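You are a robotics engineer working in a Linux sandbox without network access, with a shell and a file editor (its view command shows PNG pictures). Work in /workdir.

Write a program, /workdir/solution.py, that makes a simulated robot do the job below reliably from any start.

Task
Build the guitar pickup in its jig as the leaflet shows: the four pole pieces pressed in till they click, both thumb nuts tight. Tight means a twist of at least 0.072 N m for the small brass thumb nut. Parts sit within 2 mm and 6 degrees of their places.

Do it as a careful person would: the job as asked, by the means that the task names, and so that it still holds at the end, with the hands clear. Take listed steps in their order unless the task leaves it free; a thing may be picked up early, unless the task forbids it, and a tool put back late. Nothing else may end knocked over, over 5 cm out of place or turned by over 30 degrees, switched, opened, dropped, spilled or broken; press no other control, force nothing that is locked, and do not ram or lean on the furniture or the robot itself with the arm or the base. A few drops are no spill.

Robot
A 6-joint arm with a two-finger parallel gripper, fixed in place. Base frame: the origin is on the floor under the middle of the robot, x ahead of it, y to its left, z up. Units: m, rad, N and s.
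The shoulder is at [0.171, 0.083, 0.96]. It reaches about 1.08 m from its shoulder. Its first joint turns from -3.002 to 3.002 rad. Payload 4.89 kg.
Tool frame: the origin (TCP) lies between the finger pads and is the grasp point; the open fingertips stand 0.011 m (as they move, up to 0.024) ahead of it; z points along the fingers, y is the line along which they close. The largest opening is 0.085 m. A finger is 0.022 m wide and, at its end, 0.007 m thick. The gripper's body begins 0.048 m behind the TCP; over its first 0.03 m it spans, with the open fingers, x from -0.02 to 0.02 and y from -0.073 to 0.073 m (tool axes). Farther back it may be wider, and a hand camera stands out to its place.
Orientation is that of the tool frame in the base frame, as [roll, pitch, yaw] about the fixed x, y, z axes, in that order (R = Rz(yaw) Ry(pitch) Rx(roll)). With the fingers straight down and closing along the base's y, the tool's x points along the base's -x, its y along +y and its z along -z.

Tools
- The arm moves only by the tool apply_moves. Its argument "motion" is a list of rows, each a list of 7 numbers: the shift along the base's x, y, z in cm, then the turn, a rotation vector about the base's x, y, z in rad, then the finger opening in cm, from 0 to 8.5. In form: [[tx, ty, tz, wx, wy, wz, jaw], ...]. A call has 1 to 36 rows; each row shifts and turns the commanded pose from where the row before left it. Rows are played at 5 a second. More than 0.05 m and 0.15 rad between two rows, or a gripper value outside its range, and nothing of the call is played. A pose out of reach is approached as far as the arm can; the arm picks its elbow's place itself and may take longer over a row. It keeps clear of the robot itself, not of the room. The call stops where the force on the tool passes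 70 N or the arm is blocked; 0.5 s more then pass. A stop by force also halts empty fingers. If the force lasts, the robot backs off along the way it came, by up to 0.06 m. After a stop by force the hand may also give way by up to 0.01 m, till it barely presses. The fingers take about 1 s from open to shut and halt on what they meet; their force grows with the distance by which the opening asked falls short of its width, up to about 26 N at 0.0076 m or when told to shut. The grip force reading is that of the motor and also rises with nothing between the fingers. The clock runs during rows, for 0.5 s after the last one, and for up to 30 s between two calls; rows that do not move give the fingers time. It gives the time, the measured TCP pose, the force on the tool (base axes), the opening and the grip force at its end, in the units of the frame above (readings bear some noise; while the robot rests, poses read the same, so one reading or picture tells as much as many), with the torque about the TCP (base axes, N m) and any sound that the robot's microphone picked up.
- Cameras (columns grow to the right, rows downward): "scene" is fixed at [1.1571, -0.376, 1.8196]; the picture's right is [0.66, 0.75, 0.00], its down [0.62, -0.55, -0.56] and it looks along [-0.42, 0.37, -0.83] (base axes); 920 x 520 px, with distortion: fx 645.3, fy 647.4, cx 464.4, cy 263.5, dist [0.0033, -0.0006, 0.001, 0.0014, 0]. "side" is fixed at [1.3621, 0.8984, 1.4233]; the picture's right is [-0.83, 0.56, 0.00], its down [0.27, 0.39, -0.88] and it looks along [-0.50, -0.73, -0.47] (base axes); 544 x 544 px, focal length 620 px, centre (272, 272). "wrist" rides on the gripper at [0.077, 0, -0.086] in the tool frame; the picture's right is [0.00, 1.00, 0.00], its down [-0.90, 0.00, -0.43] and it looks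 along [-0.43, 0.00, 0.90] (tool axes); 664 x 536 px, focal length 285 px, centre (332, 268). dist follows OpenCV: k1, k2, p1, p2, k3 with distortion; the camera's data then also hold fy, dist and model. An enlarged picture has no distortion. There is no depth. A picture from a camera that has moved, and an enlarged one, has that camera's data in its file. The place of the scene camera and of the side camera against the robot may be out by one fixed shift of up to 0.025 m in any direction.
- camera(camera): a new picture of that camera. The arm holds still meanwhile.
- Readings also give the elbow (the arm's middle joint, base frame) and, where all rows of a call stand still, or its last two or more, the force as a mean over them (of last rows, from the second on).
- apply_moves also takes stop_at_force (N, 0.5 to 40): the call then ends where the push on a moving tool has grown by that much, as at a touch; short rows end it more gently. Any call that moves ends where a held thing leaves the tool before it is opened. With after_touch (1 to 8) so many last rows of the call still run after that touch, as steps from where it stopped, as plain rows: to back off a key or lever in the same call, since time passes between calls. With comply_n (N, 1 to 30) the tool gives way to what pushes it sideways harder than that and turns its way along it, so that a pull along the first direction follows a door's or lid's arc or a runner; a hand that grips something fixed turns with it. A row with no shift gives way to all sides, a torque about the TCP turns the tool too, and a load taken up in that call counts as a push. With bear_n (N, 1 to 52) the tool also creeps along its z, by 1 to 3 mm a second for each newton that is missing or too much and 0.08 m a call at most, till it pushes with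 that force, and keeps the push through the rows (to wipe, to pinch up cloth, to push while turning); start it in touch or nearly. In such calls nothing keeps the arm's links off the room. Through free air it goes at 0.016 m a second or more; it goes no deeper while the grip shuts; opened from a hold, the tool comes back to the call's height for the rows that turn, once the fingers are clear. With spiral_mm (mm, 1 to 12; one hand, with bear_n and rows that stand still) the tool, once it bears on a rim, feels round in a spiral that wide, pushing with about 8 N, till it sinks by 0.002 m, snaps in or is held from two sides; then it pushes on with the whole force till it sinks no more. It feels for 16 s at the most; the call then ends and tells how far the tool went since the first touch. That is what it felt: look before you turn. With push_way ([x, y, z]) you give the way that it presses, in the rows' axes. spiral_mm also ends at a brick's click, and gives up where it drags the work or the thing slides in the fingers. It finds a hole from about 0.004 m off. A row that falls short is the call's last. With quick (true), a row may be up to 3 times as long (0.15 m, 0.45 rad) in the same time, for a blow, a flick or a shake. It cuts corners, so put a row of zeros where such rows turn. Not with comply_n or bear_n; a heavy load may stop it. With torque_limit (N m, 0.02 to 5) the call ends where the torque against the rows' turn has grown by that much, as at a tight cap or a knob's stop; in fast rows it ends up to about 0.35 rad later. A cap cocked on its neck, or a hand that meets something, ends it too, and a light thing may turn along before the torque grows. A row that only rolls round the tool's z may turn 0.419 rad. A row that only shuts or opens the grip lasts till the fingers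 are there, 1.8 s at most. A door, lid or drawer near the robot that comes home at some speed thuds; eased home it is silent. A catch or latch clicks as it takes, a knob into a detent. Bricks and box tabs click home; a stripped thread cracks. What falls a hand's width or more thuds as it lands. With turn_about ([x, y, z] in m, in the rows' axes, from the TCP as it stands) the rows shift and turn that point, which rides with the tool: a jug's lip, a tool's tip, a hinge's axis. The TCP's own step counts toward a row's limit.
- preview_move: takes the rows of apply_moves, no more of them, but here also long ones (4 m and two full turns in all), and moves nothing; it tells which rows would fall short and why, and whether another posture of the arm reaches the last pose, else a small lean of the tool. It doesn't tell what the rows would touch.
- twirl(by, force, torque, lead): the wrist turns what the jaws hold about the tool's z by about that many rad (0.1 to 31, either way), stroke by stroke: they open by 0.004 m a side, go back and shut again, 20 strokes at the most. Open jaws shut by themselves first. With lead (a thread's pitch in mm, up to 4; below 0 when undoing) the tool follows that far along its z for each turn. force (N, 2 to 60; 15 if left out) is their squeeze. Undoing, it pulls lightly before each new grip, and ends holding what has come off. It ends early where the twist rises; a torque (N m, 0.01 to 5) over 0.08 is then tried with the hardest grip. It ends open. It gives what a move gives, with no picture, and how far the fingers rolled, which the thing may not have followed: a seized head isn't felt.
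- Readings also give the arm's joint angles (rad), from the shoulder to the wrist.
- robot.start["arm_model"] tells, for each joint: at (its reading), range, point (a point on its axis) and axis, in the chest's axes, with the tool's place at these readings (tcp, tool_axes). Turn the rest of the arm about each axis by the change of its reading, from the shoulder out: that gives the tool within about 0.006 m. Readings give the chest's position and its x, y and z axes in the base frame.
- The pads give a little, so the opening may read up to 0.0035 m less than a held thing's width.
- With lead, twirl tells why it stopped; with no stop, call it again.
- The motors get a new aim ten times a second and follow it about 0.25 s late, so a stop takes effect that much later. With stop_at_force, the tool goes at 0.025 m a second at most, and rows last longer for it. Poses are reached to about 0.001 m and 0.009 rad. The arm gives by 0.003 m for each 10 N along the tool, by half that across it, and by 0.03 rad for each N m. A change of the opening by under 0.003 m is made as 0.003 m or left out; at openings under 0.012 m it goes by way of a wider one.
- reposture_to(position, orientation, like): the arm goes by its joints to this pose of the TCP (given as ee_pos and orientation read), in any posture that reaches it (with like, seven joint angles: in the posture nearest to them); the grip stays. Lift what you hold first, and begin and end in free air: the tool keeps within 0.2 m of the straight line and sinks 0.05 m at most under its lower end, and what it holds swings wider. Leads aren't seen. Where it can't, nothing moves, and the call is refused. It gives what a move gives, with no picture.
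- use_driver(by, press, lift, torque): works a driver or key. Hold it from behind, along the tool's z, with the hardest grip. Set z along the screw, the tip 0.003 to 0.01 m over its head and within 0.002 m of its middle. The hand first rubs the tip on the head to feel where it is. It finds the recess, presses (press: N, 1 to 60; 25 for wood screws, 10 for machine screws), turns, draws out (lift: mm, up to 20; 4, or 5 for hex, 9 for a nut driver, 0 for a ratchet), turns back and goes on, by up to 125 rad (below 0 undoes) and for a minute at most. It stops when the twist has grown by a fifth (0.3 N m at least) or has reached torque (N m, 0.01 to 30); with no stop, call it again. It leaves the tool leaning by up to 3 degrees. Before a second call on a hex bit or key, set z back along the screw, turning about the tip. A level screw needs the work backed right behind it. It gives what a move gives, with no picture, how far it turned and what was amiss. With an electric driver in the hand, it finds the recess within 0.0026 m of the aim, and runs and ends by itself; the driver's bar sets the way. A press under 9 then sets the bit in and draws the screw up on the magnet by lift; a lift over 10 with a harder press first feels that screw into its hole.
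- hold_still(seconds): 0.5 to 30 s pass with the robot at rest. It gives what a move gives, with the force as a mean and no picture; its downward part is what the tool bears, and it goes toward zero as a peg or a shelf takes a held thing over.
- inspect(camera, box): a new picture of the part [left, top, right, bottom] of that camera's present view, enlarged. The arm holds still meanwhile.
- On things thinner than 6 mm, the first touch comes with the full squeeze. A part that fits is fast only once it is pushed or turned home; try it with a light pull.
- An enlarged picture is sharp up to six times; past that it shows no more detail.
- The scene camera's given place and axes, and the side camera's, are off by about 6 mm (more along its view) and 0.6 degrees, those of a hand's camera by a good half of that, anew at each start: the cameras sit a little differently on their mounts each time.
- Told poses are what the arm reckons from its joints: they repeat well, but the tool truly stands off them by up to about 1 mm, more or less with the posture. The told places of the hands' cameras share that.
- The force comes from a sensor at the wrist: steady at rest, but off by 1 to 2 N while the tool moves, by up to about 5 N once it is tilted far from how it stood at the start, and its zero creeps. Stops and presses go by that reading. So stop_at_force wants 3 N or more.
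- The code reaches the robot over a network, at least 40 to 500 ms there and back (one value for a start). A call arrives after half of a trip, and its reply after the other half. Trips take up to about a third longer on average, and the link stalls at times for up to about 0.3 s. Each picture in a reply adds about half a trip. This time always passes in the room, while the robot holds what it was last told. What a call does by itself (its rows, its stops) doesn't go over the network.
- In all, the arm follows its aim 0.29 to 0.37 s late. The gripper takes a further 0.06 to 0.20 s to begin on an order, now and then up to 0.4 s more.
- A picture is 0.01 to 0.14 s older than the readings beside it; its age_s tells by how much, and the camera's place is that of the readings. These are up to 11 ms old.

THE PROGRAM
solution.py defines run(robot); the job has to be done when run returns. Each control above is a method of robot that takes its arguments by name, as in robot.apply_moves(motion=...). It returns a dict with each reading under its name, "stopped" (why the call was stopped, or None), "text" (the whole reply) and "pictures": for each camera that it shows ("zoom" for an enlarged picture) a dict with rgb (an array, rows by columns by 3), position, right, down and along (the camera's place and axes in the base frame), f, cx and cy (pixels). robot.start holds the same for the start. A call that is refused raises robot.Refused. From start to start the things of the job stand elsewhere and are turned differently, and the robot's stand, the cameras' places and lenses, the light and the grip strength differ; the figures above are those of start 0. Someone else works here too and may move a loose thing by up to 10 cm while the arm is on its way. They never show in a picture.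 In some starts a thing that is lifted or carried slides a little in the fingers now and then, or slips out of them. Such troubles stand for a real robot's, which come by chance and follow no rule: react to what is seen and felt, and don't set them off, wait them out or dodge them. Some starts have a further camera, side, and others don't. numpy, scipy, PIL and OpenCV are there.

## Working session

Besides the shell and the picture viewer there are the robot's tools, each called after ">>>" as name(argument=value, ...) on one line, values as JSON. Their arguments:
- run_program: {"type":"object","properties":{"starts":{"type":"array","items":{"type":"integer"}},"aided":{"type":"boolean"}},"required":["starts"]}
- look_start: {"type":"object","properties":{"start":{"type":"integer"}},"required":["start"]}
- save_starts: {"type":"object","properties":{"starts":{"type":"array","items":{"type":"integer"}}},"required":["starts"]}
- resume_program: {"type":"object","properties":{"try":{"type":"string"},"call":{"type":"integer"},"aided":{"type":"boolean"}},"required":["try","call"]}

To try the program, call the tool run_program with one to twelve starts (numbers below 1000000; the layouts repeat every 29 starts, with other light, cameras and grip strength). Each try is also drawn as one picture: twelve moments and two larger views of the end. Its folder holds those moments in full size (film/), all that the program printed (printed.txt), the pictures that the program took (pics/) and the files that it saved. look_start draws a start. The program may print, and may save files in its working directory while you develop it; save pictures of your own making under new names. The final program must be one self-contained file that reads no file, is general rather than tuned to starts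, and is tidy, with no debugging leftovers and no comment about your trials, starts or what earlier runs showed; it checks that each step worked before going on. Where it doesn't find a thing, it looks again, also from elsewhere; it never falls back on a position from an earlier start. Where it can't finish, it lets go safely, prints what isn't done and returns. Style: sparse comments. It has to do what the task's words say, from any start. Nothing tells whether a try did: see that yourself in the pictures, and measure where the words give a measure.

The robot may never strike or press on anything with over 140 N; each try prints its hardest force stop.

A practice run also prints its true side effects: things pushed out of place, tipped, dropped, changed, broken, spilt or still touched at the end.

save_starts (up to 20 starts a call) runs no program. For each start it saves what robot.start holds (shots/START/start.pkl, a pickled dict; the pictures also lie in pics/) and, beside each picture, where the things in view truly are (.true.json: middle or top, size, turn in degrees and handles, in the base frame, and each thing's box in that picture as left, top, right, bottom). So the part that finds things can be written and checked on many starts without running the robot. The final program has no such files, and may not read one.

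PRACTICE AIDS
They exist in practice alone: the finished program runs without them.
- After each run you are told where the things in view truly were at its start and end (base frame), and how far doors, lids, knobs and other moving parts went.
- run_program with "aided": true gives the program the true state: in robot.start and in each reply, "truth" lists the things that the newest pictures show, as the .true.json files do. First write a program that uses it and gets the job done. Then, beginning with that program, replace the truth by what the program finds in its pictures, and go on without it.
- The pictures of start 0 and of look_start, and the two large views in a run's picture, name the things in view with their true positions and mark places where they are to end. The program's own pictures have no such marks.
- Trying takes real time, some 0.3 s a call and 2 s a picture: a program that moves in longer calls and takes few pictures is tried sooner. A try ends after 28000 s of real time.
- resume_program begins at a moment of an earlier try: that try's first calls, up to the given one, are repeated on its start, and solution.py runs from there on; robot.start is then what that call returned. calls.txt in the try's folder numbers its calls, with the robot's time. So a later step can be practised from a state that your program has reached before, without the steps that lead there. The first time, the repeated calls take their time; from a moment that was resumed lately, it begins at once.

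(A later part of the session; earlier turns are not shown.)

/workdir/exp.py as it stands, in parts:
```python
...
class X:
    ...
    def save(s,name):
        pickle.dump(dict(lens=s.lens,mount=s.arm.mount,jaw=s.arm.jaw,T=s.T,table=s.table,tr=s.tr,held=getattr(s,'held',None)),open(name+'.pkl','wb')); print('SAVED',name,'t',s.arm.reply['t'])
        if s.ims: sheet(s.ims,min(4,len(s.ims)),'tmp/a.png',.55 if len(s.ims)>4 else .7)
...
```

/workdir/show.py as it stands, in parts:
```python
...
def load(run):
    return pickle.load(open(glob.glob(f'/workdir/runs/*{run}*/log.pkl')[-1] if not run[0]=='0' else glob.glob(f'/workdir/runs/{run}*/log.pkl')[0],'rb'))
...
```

>>> run_program(starts=[436,439,442,445,448,451,452])

```text
start 436: the program ran to its end; ended at 1031 s after 463 calls; force stops 0; side effects: none; picture: runs/040_start436/film.png
truly, at the start (base frame, m): studded base plate middle [0.731, 0.053, 0.885], turned 77.0 degrees; copper coil middle [0.801, -0.074, 0.865], turned -54.0 degrees; red fibre plate middle [0.906, -0.008, 0.866], turned -27.0 degrees; cream pickup cover middle [0.835, 0.08, 0.871], turned -93.0 degrees; wooden mounting ring middle [0.753, -0.236, 0.87], turned -88.0 degrees; steel pole piece middle [0.75, -0.067, 0.877], turned -90.0 degrees; steel pole piece middle [0.75, -0.103, 0.877], turned -90.0 degrees; steel pole piece middle [0.75, -0.139, 0.877], turned -90.0 degrees; small brass thumb nut middle [0.912, -0.198, 0.867], turned -169.0 degrees; small brass thumb nut middle [0.703, -0.348, 0.867], turned 110.0 degrees
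truly, at the end (base frame, m): studded base plate middle [0.86, -0.086, 0.883], turned 90.0 degrees; copper coil middle [0.861, -0.086, 0.878], turned 91.0 degrees; red fibre plate middle [0.861, -0.086, 0.885], turned -89.0 degrees; cream pickup cover middle [0.86, -0.085, 0.884], turned -90.0 degrees; wooden mounting ring middle [0.86, -0.086, 0.887], turned -90.0 degrees; steel pole piece middle [0.86, -0.078, 0.882], turned -15.0 degrees; steel pole piece middle [0.86, -0.063, 0.882], turned -15.0 degrees; small brass thumb nut middle [0.861, -0.136, 0.897], turned -119.0 degrees; small brass thumb nut middle [0.86, -0.036, 0.897], turned 169.0 degrees; cross-head screwdriver middle [1.05, -0.177, 0.872], turned 10.0 degrees; outer bass tuning key middle [0.963, -0.384, 0.896], turned to 0.0 degrees (shut 0.0, open 360.0); outer bass string post middle [0.991, -0.376, 0.923], turned to 0.0 degrees (shut 0.0, open 360.0); outer treble string post middle [1.016, -0.369, 0.923], turned to -0.0 degrees (shut 0.0, open 360.0); inner bass tuning key middle [0.977, -0.432, 0.896], turned to 0.0 degrees (shut 0.0, open 360.0); outer treble tuning key middle [1.043, -0.361, 0.896], turned to -0.0 degrees (shut 0.0, open 360.0); inner bass string post middle [1.005, -0.424, 0.923], turned to 0.0 degrees (shut 0.0, open 360.0)
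truly, parts that move: outer bass string post turns from 0 (shut) to 360 (open) degrees: 0 at the start, 0 to 0 on the way, 0 at the end; outer bass tuning key turns from 0 (shut) to 360 (open) degrees: 0 at the start, 0 to 0 on the way, 0 at the end; outer treble string post turns from 0 (shut) to 360 (open) degrees: -0 at the start, -0 to -0 on the way, -0 at the end; inner bass string post turns from 0 (shut) to 360 (open) degrees: 0 at the start, 0 to 0 on the way, 0 at the end; inner bass tuning key turns from 0 (shut) to 360 (open) degrees: 0 at the start, 0 to 0 on the way, 0 at the end; outer treble tuning key turns from 0 (shut) to 360 (open) degrees: -0 at the start, -0 to -0 on the way, -0 at the end; inner treble string post turns from 0 (shut) to 360 (open) degrees: -0 at the start, -0 to -0 on the way, -0 at the end
The pickup is built.

start 439: the program ran to its end; ended at 1289 s after 588 calls; force stops 0; side effects: none; picture: runs/040_start439/film.png
truly, at the start (base frame, m): studded base plate middle [0.723, 0.189, 0.88], turned -176.0 degrees; copper coil middle [0.763, 0.257, 0.865], turned 94.0 degrees; red fibre plate middle [0.793, 0.035, 0.873], turned -141.0 degrees; cream pickup cover middle [0.843, 0.228, 0.871], turned -79.0 degrees; wooden mounting ring middle [0.705, -0.158, 0.869], turned -80.0 degrees; steel pole piece middle [0.7, 0.119, 0.877], turned -90.0 degrees; steel pole piece middle [0.7, 0.083, 0.877], turned -90.0 degrees; steel pole piece middle [0.7, 0.047, 0.877], turned -90.0 degrees; steel pole piece middle [0.7, 0.011, 0.877], turned -90.0 degrees; small brass thumb nut middle [0.825, -0.187, 0.867], turned 94.0 degrees; small brass thumb nut middle [0.648, 0.01, 0.867], turned 28.0 degrees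; outer bass tuning key middle [0.913, -0.234, 0.896], turned to -0.0 degrees (shut 0.0, open 360.0)
truly, at the end (base frame, m): studded base plate middle [0.81, 0.065, 0.883], turned 90.0 degrees; copper coil middle [0.81, 0.066, 0.878], turned 92.0 degrees; red fibre plate middle [0.81, 0.065, 0.885], turned -88.0 degrees; cream pickup cover middle [0.81, 0.065, 0.884], turned -90.0 degrees; wooden mounting ring middle [0.81, 0.065, 0.887], turned -89.0 degrees; steel pole piece middle [0.81, 0.072, 0.882], turned -15.0 degrees; steel pole piece middle [0.81, 0.057, 0.882], turned -14.0 degrees; steel pole piece middle [0.81, 0.042, 0.882], turned -15.0 degrees; steel pole piece middle [0.81, 0.087, 0.882], turned -15.0 degrees; small brass thumb nut middle [0.81, 0.115, 0.897], turned 148.0 degrees; small brass thumb nut middle [0.81, 0.015, 0.897], turned 84.0 degrees; cross-head screwdriver middle [1.0, -0.027, 0.872], turned 10.0 degrees; outer bass tuning key middle [0.913, -0.234, 0.896], turned to -0.0 degrees (shut 0.0, open 360.0); inner bass tuning key middle [0.927, -0.282, 0.896], turned to -0.0 degrees (shut 0.0, open 360.0); outer treble tuning key middle [0.993, -0.211, 0.896], turned to 0.0 degrees (shut 0.0, open 360.0); tin face plate middle [0.98, 0.24, 0.86], turned -88.0 degrees
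truly, parts that move: outer bass tuning key turns from 0 (shut) to 360 (open) degrees: -0 at the start, -0 to -0 on the way, -0 at the end; outer bass string post turns from 0 (shut) to 360 (open) degrees: -0 at the start, -0 to -0 on the way, -0 at the end; inner bass tuning key turns from 0 (shut) to 360 (open) degrees: -0 at the start, -0 to -0 on the way, -0 at the end; outer treble tuning key turns from 0 (shut) to 360 (open) degrees: 0 at the start, 0 to 0 on the way, 0 at the end; inner treble tuning key turns from 0 (shut) to 360 (open) degrees: 0 at the start, 0 to 0 on the way, 0 at the end; inner bass string post turns from 0 (shut) to 360 (open) degrees: -0 at the start, -0 to -0 on the way, -0 at the end; outer treble string post turns from 0 (shut) to 360 (open) degrees: 0 at the start, 0 to 0 on the way, 0 at the end; inner treble string post turns from 0 (shut) to 360 (open) degrees: 0 at the start, 0 to 0 on the way, 0 at the end
Trying again: the coil has moved
Trying again: the part slipped out of the fingers
Trying again: the part slipped out of the fingers
Trying again: the part slipped out of the fingers
The pickup is built.

start 442: the program ran to its end; ended at 938 s after 451 calls; force stops 0; side effects: none; picture: runs/040_start442/film.png
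truly, at the start (base frame, m): studded base plate middle [0.696, 0.147, 0.884], turned 82.0 degrees; copper coil middle [0.797, 0.175, 0.865], turned -115.0 degrees; red fibre plate middle [0.829, -0.07, 0.869], turned 145.0 degrees; cream pickup cover middle [0.646, 0.016, 0.871], turned 97.0 degrees; wooden mounting ring middle [0.673, -0.165, 0.871], turned -90.0 degrees; steel pole piece middle [0.7, 0.069, 0.877], turned -90.0 degrees; steel pole piece middle [0.7, 0.033, 0.877], turned -90.0 degrees; steel pole piece middle [0.7, -0.003, 0.877], turned -90.0 degrees; steel pole piece middle [0.7, -0.039, 0.877], turned -90.0 degrees; small brass thumb nut middle [0.753, 0.0, 0.867], turned -19.0 degrees; small brass thumb nut middle [0.855, 0.115, 0.867], turned 1.0 degrees
truly, at the end (base frame, m): studded base plate middle [0.811, 0.015, 0.883], turned 90.0 degrees; copper coil middle [0.81, 0.015, 0.878], turned -89.0 degrees; red fibre plate middle [0.811, 0.015, 0.885], turned -89.0 degrees; cream pickup cover middle [0.81, 0.014, 0.884], turned 90.0 degrees; wooden mounting ring middle [0.81, 0.014, 0.887], turned -90.0 degrees; steel pole piece middle [0.811, 0.022, 0.882], turned -15.0 degrees; steel pole piece middle [0.811, 0.007, 0.882], turned -15.0 degrees; steel pole piece middle [0.811, -0.008, 0.882], turned -15.0 degrees; steel pole piece middle [0.811, 0.037, 0.882], turned -15.0 degrees; small brass thumb nut middle [0.811, -0.035, 0.897], turned 30.0 degrees; small brass thumb nut middle [0.811, 0.065, 0.897], turned 51.0 degrees; cross-head screwdriver middle [1.0, -0.077, 0.872], turned 10.0 degrees; inner bass tuning key middle [0.927, -0.332, 0.896], turned to 0.0 degrees (shut 0.0, open 360.0); outer treble tuning key middle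 [0.993, -0.261, 0.896], turned to -0.0 degrees (shut 0.0, open 360.0); tin face plate middle [0.98, 0.19, 0.86], turned -88.0 degrees
truly, parts that move: outer bass tuning key turns from 0 (shut) to 360 (open) degrees: 0 at the start, 0 to 0 on the way, 0 at the end; inner bass tuning key turns from 0 (shut) to 360 (open) degrees: 0 at the start, 0 to 0 on the way, 0 at the end; outer treble tuning key turns from 0 (shut) to 360 (open) degrees: -0 at the start, -0 to -0 on the way, -0 at the end; outer bass string post turns from 0 (shut) to 360 (open) degrees: 0 at the start, 0 to 0 on the way, 0 at the end; outer treble string post turns from 0 (shut) to 360 (open) degrees: -0 at the start, -0 to -0 on the way, -0 at the end; inner bass string post turns from 0 (shut) to 360 (open) degrees: 0 at the start, 0 to 0 on the way, 0 at the end
The pickup is built.

start 445: the program ran to its end; ended at 1060 s after 456 calls; force stops 0; side effects: none; picture: runs/040_start445/film.png
truly, at the start (base frame, m): studded base plate middle [0.814, 0.008, 0.887], turned -75.0 degrees; copper coil middle [0.744, 0.019, 0.865], turned 75.0 degrees; red fibre plate middle [0.756, 0.005, 0.869], turned -105.0 degrees; cream pickup cover middle [0.827, 0.172, 0.871], turned 168.0 degrees; wooden mounting ring middle [0.684, -0.136, 0.872], turned -97.0 degrees; steel pole piece middle [0.7, 0.069, 0.877], turned -90.0 degrees; steel pole piece middle [0.7, 0.033, 0.877], turned -90.0 degrees; steel pole piece middle [0.7, -0.003, 0.877], turned -90.0 degrees; steel pole piece middle [0.7, -0.039, 0.877], turned -90.0 degrees; small brass thumb nut middle [0.658, 0.046, 0.867], turned -97.0 degrees; small brass thumb nut middle [0.75, -0.077, 0.867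], turned 97.0 degrees; pickup leaflet middle [0.764, 0.458, 0.993], turned -95.0 degrees
truly, at the end (base frame, m): studded base plate middle [0.81, 0.015, 0.883], turned -89.0 degrees; copper coil middle [0.811, 0.016, 0.878], turned 90.0 degrees; red fibre plate middle [0.811, 0.016, 0.885], turned -90.0 degrees; cream pickup cover middle [0.81, 0.015, 0.884], turned 91.0 degrees; wooden mounting ring middle [0.81, 0.016, 0.887], turned -89.0 degrees; steel pole piece middle [0.81, 0.023, 0.882], turned -15.0 degrees; steel pole piece middle [0.81, 0.008, 0.882], turned -14.0 degrees; steel pole piece middle [0.81, -0.007, 0.882], turned -14.0 degrees; steel pole piece middle [0.81, 0.038, 0.882], turned -14.0 degrees; small brass thumb nut middle [0.809, 0.065, 0.897], turned -49.0 degrees; small brass thumb nut middle [0.811, -0.035, 0.897], turned 153.0 degrees; cross-head screwdriver middle [1.0, -0.077, 0.872], turned 10.0 degrees; outer bass tuning key middle [0.914, -0.284, 0.896], turned to 0.0 degrees (shut 0.0, open 360.0); outer bass string post middle [0.941, -0.276, 0.923], turned to 0.0 degrees (shut 0.0, open 360.0); outer treble string post middle [0.966, -0.269, 0.923], turned to -0.0 degrees (shut 0.0, open 360.0); inner bass tuning key middle [0.927, -0.332, 0.896], turned to 0.0 degrees (shut 0.0, open 360.0)
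truly, parts that move: outer bass string post turns from 0 (shut) to 360 (open) degrees: 0 at the start, 0 to 0 on the way, 0 at the end; outer bass tuning key turns from 0 (shut) to 360 (open) degrees: 0 at the start, 0 to 0 on the way, 0 at the end; inner bass string post turns from 0 (shut) to 360 (open) degrees: 0 at the start, 0 to 0 on the way, 0 at the end; outer treble string post turns from 0 (shut) to 360 (open) degrees: -0 at the start, -0 to -0 on the way, -0 at the end; inner bass tuning key turns from 0 (shut) to 360 (open) degrees: 0 at the start, 0 to 0 on the way, 0 at the end; outer treble tuning key turns from 0 (shut) to 360 (open) degrees: -0 at the start, -0 to -0 on the way, -0 at the end
The pickup is built.

start 448: the program ran to its end; ended at 1219 s after 472 calls; force stops 0; side effects: none; picture: runs/040_start448/film.png
truly, at the start (base frame, m): studded base plate middle [0.735, 0.276, 0.875], turned -49.0 degrees; copper coil middle [0.596, 0.173, 0.865], turned -81.0 degrees; red fibre plate middle [0.612, 0.185, 0.868], turned -76.0 degrees; cream pickup cover middle [0.706, 0.106, 0.871], turned 76.0 degrees; wooden mounting ring middle [0.653, -0.085, 0.87], turned -64.0 degrees; steel pole piece middle [0.65, 0.169, 0.877], turned -90.0 degrees; steel pole piece middle [0.65, 0.133, 0.877], turned -90.0 degrees; steel pole piece middle [0.65, 0.097, 0.877], turned -90.0 degrees; steel pole piece middle [0.65, 0.061, 0.877], turned -90.0 degrees; small brass thumb nut middle [0.809, -0.033, 0.867], turned 168.0 degrees; small brass thumb nut middle [0.594, 0.087, 0.867], turned 122.0 degrees
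truly, at the end (base frame, m): studded base plate middle [0.76, 0.115, 0.883], turned -90.0 degrees; copper coil middle [0.76, 0.116, 0.878], turned -89.0 degrees; red fibre plate middle [0.76, 0.116, 0.885], turned -88.0 degrees; cream pickup cover middle [0.76, 0.115, 0.884], turned 90.0 degrees; wooden mounting ring middle [0.761, 0.115, 0.887], turned 90.0 degrees; steel pole piece middle [0.76, 0.122, 0.882], turned -15.0 degrees; steel pole piece middle [0.76, 0.137, 0.882], turned -14.0 degrees; small brass thumb nut middle [0.76, 0.065, 0.897], turned -144.0 degrees; small brass thumb nut middle [0.76, 0.165, 0.897], turned 171.0 degrees; cross-head screwdriver middle [0.95, 0.023, 0.872], turned 10.0 degrees; outer bass tuning key middle [0.864, -0.184, 0.896], turned to -0.0 degrees (shut 0.0, open 360.0); outer bass string post middle [0.891, -0.176, 0.923], turned to -0.0 degrees (shut 0.0, open 360.0); outer treble string post middle [0.916, -0.169, 0.923], turned to 0.0 degrees (shut 0.0, open 360.0); inner bass tuning key middle [0.877, -0.232, 0.896], turned to -0.0 degrees (shut 0.0, open 360.0); outer treble tuning key middle [0.943, -0.161, 0.896], turned to 0.0 degrees (shut 0.0, open 360.0); inner bass string post middle [0.905, -0.224, 0.923], turned to -0.0 degrees (shut 0.0, open 360.0)
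truly, parts that move: outer bass string post turns from 0 (shut) to 360 (open) degrees: -0 at the start, -0 to -0 on the way, -0 at the end; inner bass string post turns from 0 (shut) to 360 (open) degrees: -0 at the start, -0 to -0 on the way, -0 at the end; outer bass tuning key turns from 0 (shut) to 360 (open) degrees: -0 at the start, -0 to -0 on the way, -0 at the end; inner bass tuning key turns from 0 (shut) to 360 (open) degrees: -0 at the start, -0 to -0 on the way, -0 at the end; outer treble string post turns from 0 (shut) to 360 (open) degrees: 0 at the start, 0 to 0 on the way, 0 at the end; inner treble string post turns from 0 (shut) to 360 (open) degrees: 0 at the start, 0 to 0 on the way, 0 at the end; outer treble tuning key turns from 0 (shut) to 360 (open) degrees: 0 at the start, 0 to 0 on the way, 0 at the end
The pickup is built.

start 451: the program ran to its end; ended at 960 s after 469 calls; force stops 0; side effects: none; picture: runs/040_start451/film.png
truly, at the start (base frame, m): studded base plate middle [0.826, 0.241, 0.886], turned -149.0 degrees; copper coil middle [0.856, 0.248, 0.865], turned -92.0 degrees; red fibre plate middle [0.948, 0.049, 0.869], turned 65.0 degrees; cream pickup cover middle [0.952, 0.22, 0.871], turned 41.0 degrees; wooden mounting ring middle [0.796, -0.099, 0.868], turned -84.0 degrees; steel pole piece middle [0.8, 0.119, 0.877], turned -90.0 degrees; steel pole piece middle [0.8, 0.083, 0.877], turned -90.0 degrees; steel pole piece middle [0.8, 0.047, 0.877], turned -90.0 degrees; steel pole piece middle [0.8, 0.011, 0.877], turned -90.0 degrees; small brass thumb nut middle [0.844, 0.121, 0.867], turned 105.0 degrees; small brass thumb nut middle [0.906, -0.21, 0.867], turned -1.0 degrees
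truly, at the end (base frame, m): studded base plate middle [0.91, 0.065, 0.883], turned -90.0 degrees; copper coil middle [0.91, 0.064, 0.878], turned -89.0 degrees; red fibre plate middle [0.91, 0.065, 0.885], turned 91.0 degrees; cream pickup cover middle [0.91, 0.064, 0.884], turned 90.0 degrees; wooden mounting ring middle [0.911, 0.064, 0.887], turned -90.0 degrees; steel pole piece middle [0.91, 0.072, 0.882], turned -15.0 degrees; steel pole piece middle [0.91, 0.057, 0.882], turned -14.0 degrees; steel pole piece middle [0.91, 0.042, 0.882], turned -14.0 degrees; steel pole piece middle [0.91, 0.087, 0.882], turned -14.0 degrees; small brass thumb nut middle [0.911, 0.015, 0.897], turned 137.0 degrees; small brass thumb nut middle [0.91, 0.115, 0.897], turned 49.0 degrees; cross-head screwdriver middle [1.1, -0.027, 0.872], turned 10.0 degrees; outer bass tuning key middle [1.014, -0.234, 0.896], turned to 0.0 degrees (shut 0.0, open 360.0); outer bass string post middle [1.041, -0.226, 0.923], turned to 0.0 degrees (shut 0.0, open 360.0); outer treble string post middle [1.066, -0.219, 0.923], turned to -0.0 degrees (shut 0.0, open 360.0); inner bass tuning key middle [1.027, -0.282, 0.896], turned to 0.0 degrees (shut 0.0, open 360.0)
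truly, parts that move: outer bass tuning key turns from 0 (shut) to 360 (open) degrees: 0 at the start, 0 to 0 on the way, 0 at the end; outer bass string post turns from 0 (shut) to 360 (open) degrees: 0 at the start, 0 to 0 on the way, 0 at the end; outer treble string post turns from 0 (shut) to 360 (open) degrees: -0 at the start, -0 to -0 on the way, -0 at the end; inner bass string post turns from 0 (shut) to 360 (open) degrees: 0 at the start, 0 to 0 on the way, 0 at the end; inner bass tuning key turns from 0 (shut) to 360 (open) degrees: 0 at the start, 0 to 0 on the way, 0 at the end; outer treble tuning key turns from 0 (shut) to 360 (open) degrees: -0 at the start, -0 to -0 on the way, -0 at the end
The pickup is built.

start 452: the program ran to its end; ended at 1077 s after 453 calls; force stops 0; side effects: none; picture: runs/040_start452/film.png
truly, at the start (base frame, m): studded base plate middle [0.795, 0.245, 0.875], turned -15.0 degrees; copper coil middle [0.751, 0.019, 0.865], turned 82.0 degrees; red fibre plate middle [0.841, 0.052, 0.868], turned 108.0 degrees; cream pickup cover middle [0.666, 0.061, 0.871], turned 94.0 degrees; wooden mounting ring middle [0.663, -0.116, 0.87], turned -93.0 degrees; steel pole piece middle [0.7, 0.119, 0.877], turned -90.0 degrees; steel pole piece middle [0.7, 0.083, 0.877], turned -90.0 degrees; steel pole piece middle [0.7, 0.047, 0.877], turned -90.0 degrees; steel pole piece middle [0.7, 0.011, 0.877], turned -90.0 degrees; small brass thumb nut middle [0.833, -0.107, 0.867], turned 129.0 degrees; small brass thumb nut middle [0.785, -0.19, 0.867], turned 172.0 degrees
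truly, at the end (base frame, m): studded base plate middle [0.81, 0.065, 0.883], turned -89.0 degrees; copper coil middle [0.81, 0.065, 0.878], turned 91.0 degrees; red fibre plate middle [0.81, 0.065, 0.885], turned -89.0 degrees; cream pickup cover middle [0.81, 0.065, 0.884], turned 91.0 degrees; wooden mounting ring middle [0.811, 0.065, 0.887], turned -89.0 degrees; steel pole piece middle [0.81, 0.072, 0.882], turned -15.0 degrees; steel pole piece middle [0.81, 0.087, 0.882], turned -15.0 degrees; small brass thumb nut middle [0.811, 0.015, 0.897], turned -175.0 degrees; small brass thumb nut middle [0.81, 0.115, 0.897], turned -150.0 degrees; cross-head screwdriver middle [1.0, -0.027, 0.872], turned 10.0 degrees; inner bass tuning key middle [0.927, -0.282, 0.896], turned to 0.0 degrees (shut 0.0, open 360.0); outer treble tuning key middle [0.993, -0.211, 0.896], turned to -0.0 degrees (shut 0.0, open 360.0); tin face plate middle [0.98, 0.24, 0.86], turned -88.0 degrees
truly, parts that move: outer bass tuning key turns from 0 (shut) to 360 (open) degrees: 0 at the start, 0 to 0 on the way, 0 at the end; inner bass tuning key turns from 0 (shut) to 360 (open) degrees: 0 at the start, 0 to 0 on the way, 0 at the end; outer treble tuning key turns from 0 (shut) to 360 (open) degrees: -0 at the start, -0 to -0 on the way, -0 at the end; inner treble tuning key turns from 0 (shut) to 360 (open) degrees: -0 at the start, -0 to -0 on the way, -0 at the end; outer bass string post turns from 0 (shut) to 360 (open) degrees: 0 at the start, 0 to 0 on the way, 0 at the end; inner bass string post turns from 0 (shut) to 360 (open) degrees: 0 at the start, 0 to 0 on the way, 0 at the end; outer treble string post turns from 0 (shut) to 360 (open) degrees: -0 at the start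, -0 to -0 on the way, -0 at the end
The pickup is built.
```

View /workdir/runs/040_start436/film.png

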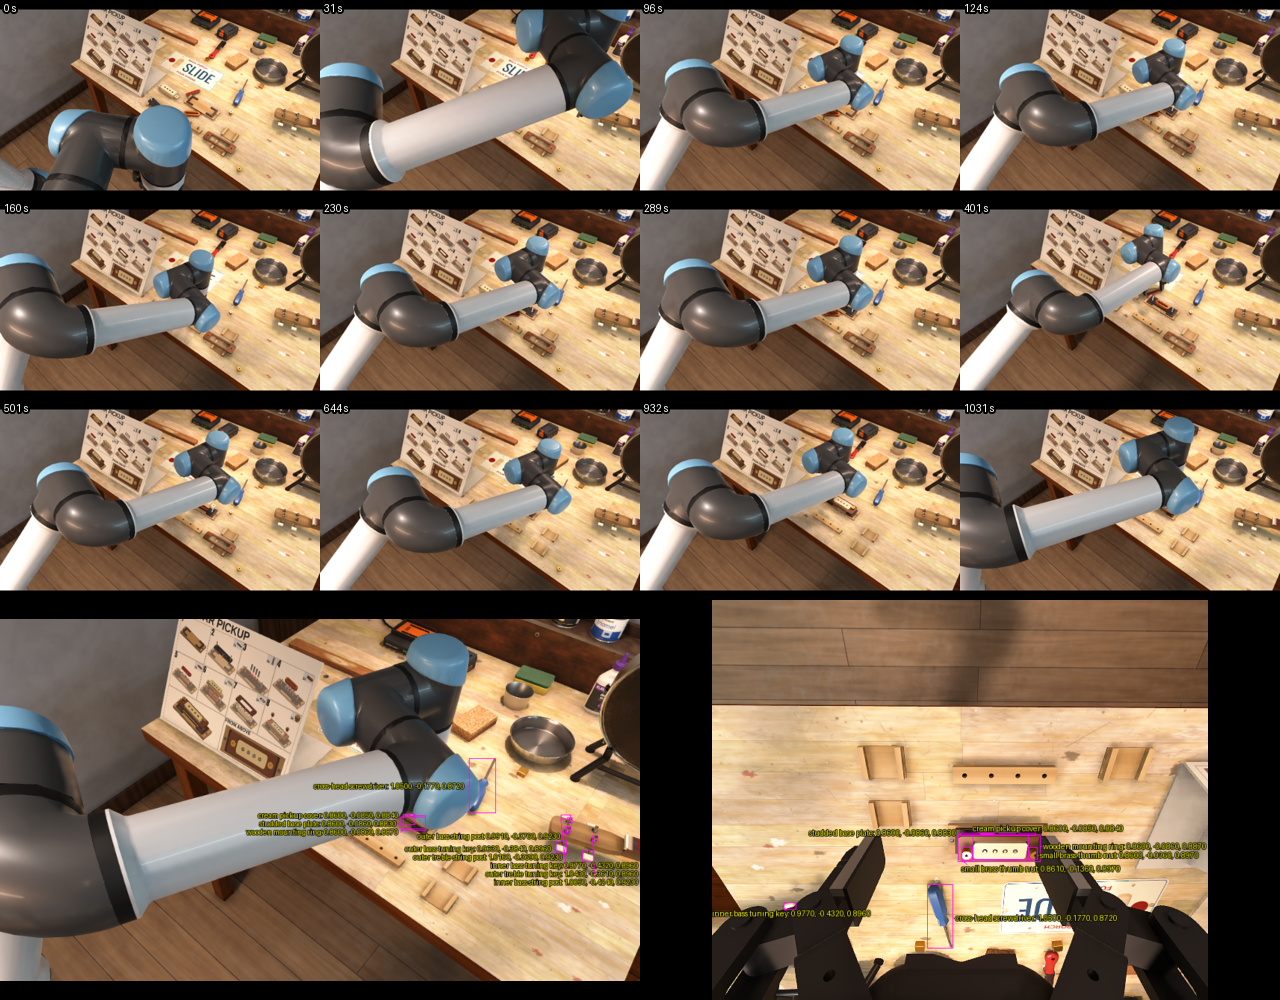

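```bash
cd /workdir && ls runs/040_start436 runs/040_start436/film; ls runs/040_start436/pics | tail -8; head -5 runs/040_start436/calls.txt; grep -c . runs/040_start436/calls.txt; grep -n -i "twirl" runs/040_start436/calls.txt | cut -c1-250
```

```text
runs/040_start436:
calls.txt
film
film.png
pics
printed.txt
solution.py

runs/040_start436/film:
00_0s.png
01_31s.png
02_96s.png
03_124s.png
04_160s.png
05_230s.png
06_289s.png
07_401s.png
08_501s.png
09_644s.png
10_932s.png
11_1031s.png
466_zoom.json
466_zoom.png
469_zoom.json
469_zoom.png
509_zoom.json
509_zoom.png
511_zoom.json
511_zoom.png
1 1.2 s apply_moves
2 3.8 s apply_moves
3 4.1 s inspect
4 6.5 s apply_moves
5 6.8 s inspect
463
386:386 643.5 s twirl
391:391 694.0 s twirl
393:393 740.1 s twirl
398:398 766.3 s twirl
400:400 781.4 s twirl
440:440 881.9 s twirl
445:445 932.4 s twirl
448:448 980.0 s twirl
453:453 1004.8 s twirl
456:456 1021.1 s twirl
```

```bash
cd /workdir && cat > tmp/ends.py <<'E'
import sys,glob
from PIL import Image, ImageDraw
ds=sorted(glob.glob(f'/workdir/runs/{sys.argv[1]}_*'))
W,H=440,355
sheet=Image.new('RGB',(W*4,H*((len(ds)+1)//2)))
for i,d in enumerate(ds):
    ps=sorted(glob.glob(d+'/pics/*zoom.png'),key=lambda p:int(p.split('/')[-1].split('_')[0]))
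    for j,p in enumerate((ps[-7] if len(ps)>7 else ps[0],ps[-1])):
        im=Image.open(p).convert('RGB').resize((W,H)); ImageDraw.Draw(im).text((4,4),d.split('/')[-1]+' '+p.split('/')[-1],fill=(255,255,0))
        sheet.paste(im,((i%2*2+j)*W,i//2*H))
sheet.save('/workdir/tmp/a.png')
E
python tmp/ends.py 040
```

```text
(no output)
```

View /workdir/tmp/a.png

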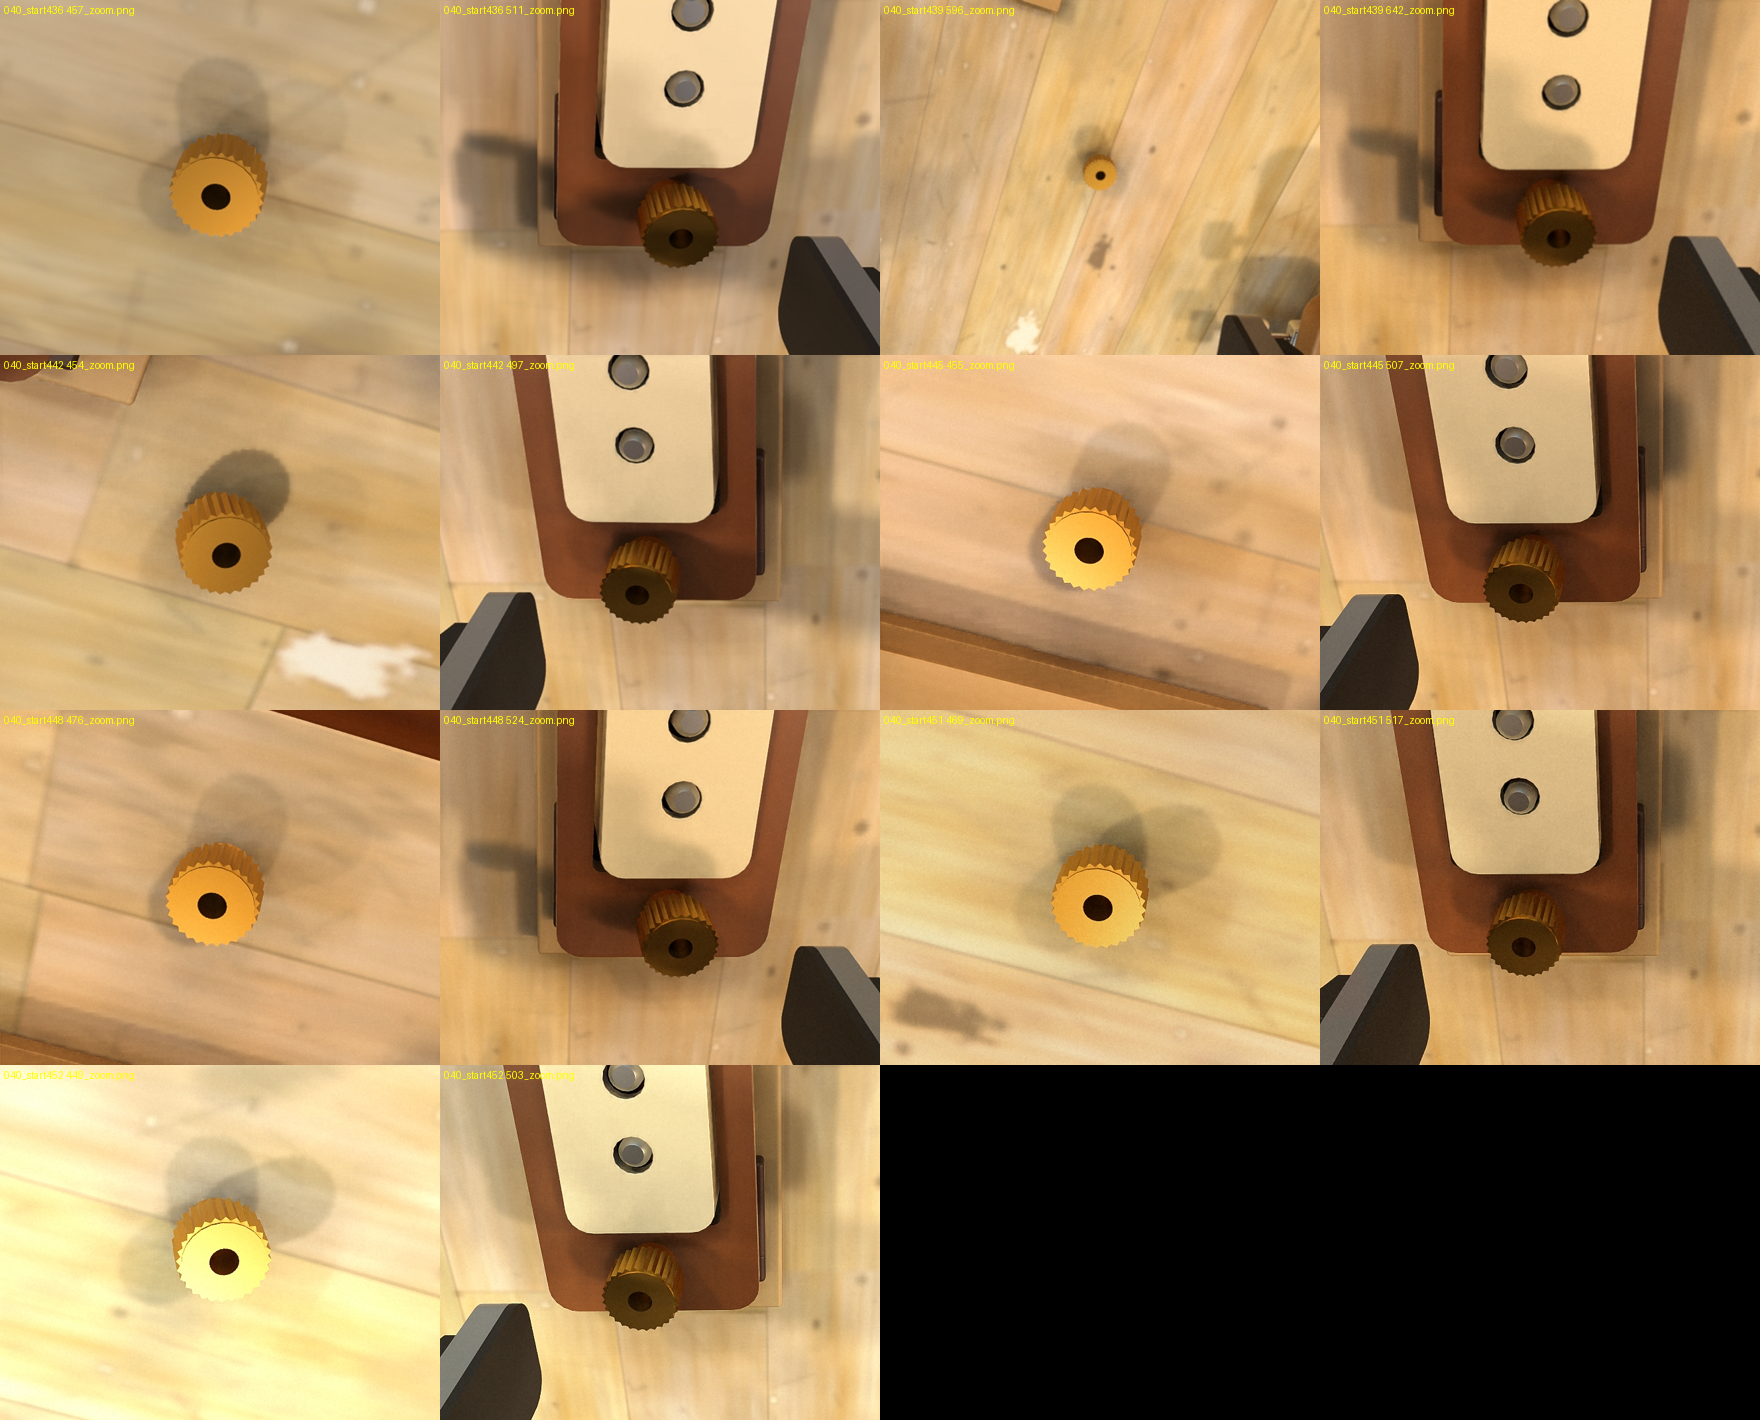

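```bash
cd /workdir && cat > tmp/ends.py <<'E'
import sys,glob,re
from PIL import Image, ImageDraw
ds=sorted(glob.glob(f'/workdir/runs/{sys.argv[1]}_*'))
W,H=400,323
sheet=Image.new('RGB',(W*4,H*((len(ds)+3)//4)))
for i,d in enumerate(ds):
    calls=[l.split() for l in open(d+'/calls.txt')]
    first=next((k for k,c in enumerate(calls) if c[-1]=='twirl'),len(calls))
    n=sum(c[-1]=='inspect' for c in calls[:first])
    ps=sorted(glob.glob(d+'/pics/*zoom.png'),key=lambda p:int(p.split('/')[-1].split('_')[0]))
    import cv2,numpy as np
    def cream(p):
        a=np.asarray(Image.open(p).convert('RGB').resize((166,134))).astype(float)+8
        return ((a[...,0]/a[...,1]>1.45)&(a[...,1]/a[...,2]<1.7)).mean()
    import json
    cand=ps[max(n-14,0):n]
    fs=[json.load(open(p[:-3]+'json')) for p in cand]
    f=[x.get('f',0) for x in fs]
    sc=[cream(p)*(1 if ff<900 else 0) for p,ff in zip(cand,f)]
    p=cand[int(np.argmax(sc))]
    im=Image.open(p).convert('RGB').resize((W,H)); ImageDraw.Draw(im).text((4,4),d.split('/')[-1]+' '+p.split('/')[-1],fill=(0,0,255))
    sheet.paste(im,(i%4*W,i//4*H))
sheet.save('/workdir/tmp/a.png')
E
python tmp/ends.py 040
```

```text
(no output)
```

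View /workdir/tmp/a.png

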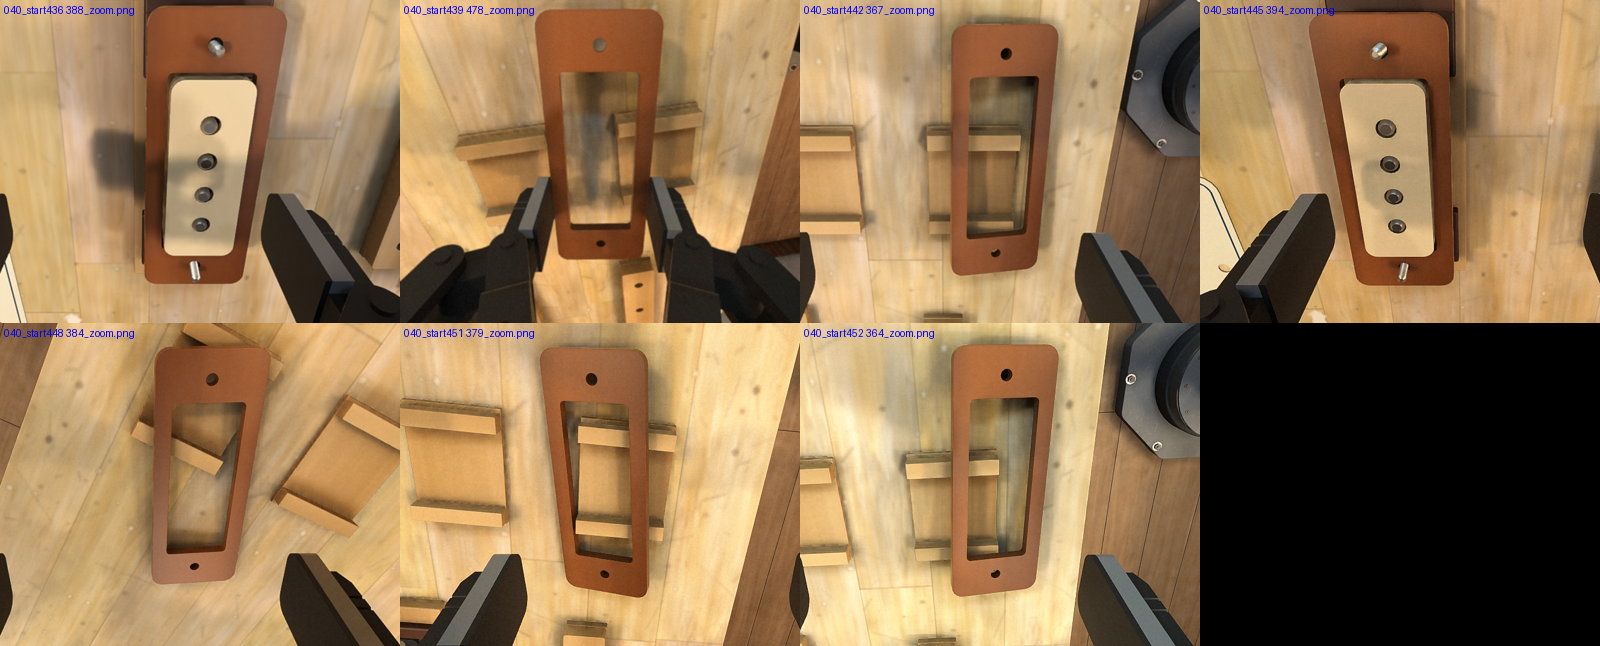

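```bash
cd /workdir && cat > tmp/ends.py <<'E'
import sys,glob
from PIL import Image, ImageDraw
ds=sorted(glob.glob(f'/workdir/runs/{sys.argv[1]}_*'))
ds=[d for d in ds if glob.glob(d+'/film.png')]
W,H=420,420
sheet=Image.new('RGB',(W*4,H*((len(ds)+3)//4)))
for i,d in enumerate(ds):
    im=Image.open(d+'/film.png').convert('RGB').crop((930,750,1070,890)).resize((W,H),Image.LANCZOS); ImageDraw.Draw(im).text((4,4),d.split('/')[-1],fill=(0,0,255))
    sheet.paste(im,(i%4*W,i//4*H))
sheet.save('/workdir/tmp/a.png')
E
python tmp/ends.py 040
```

```text
(no output)
```

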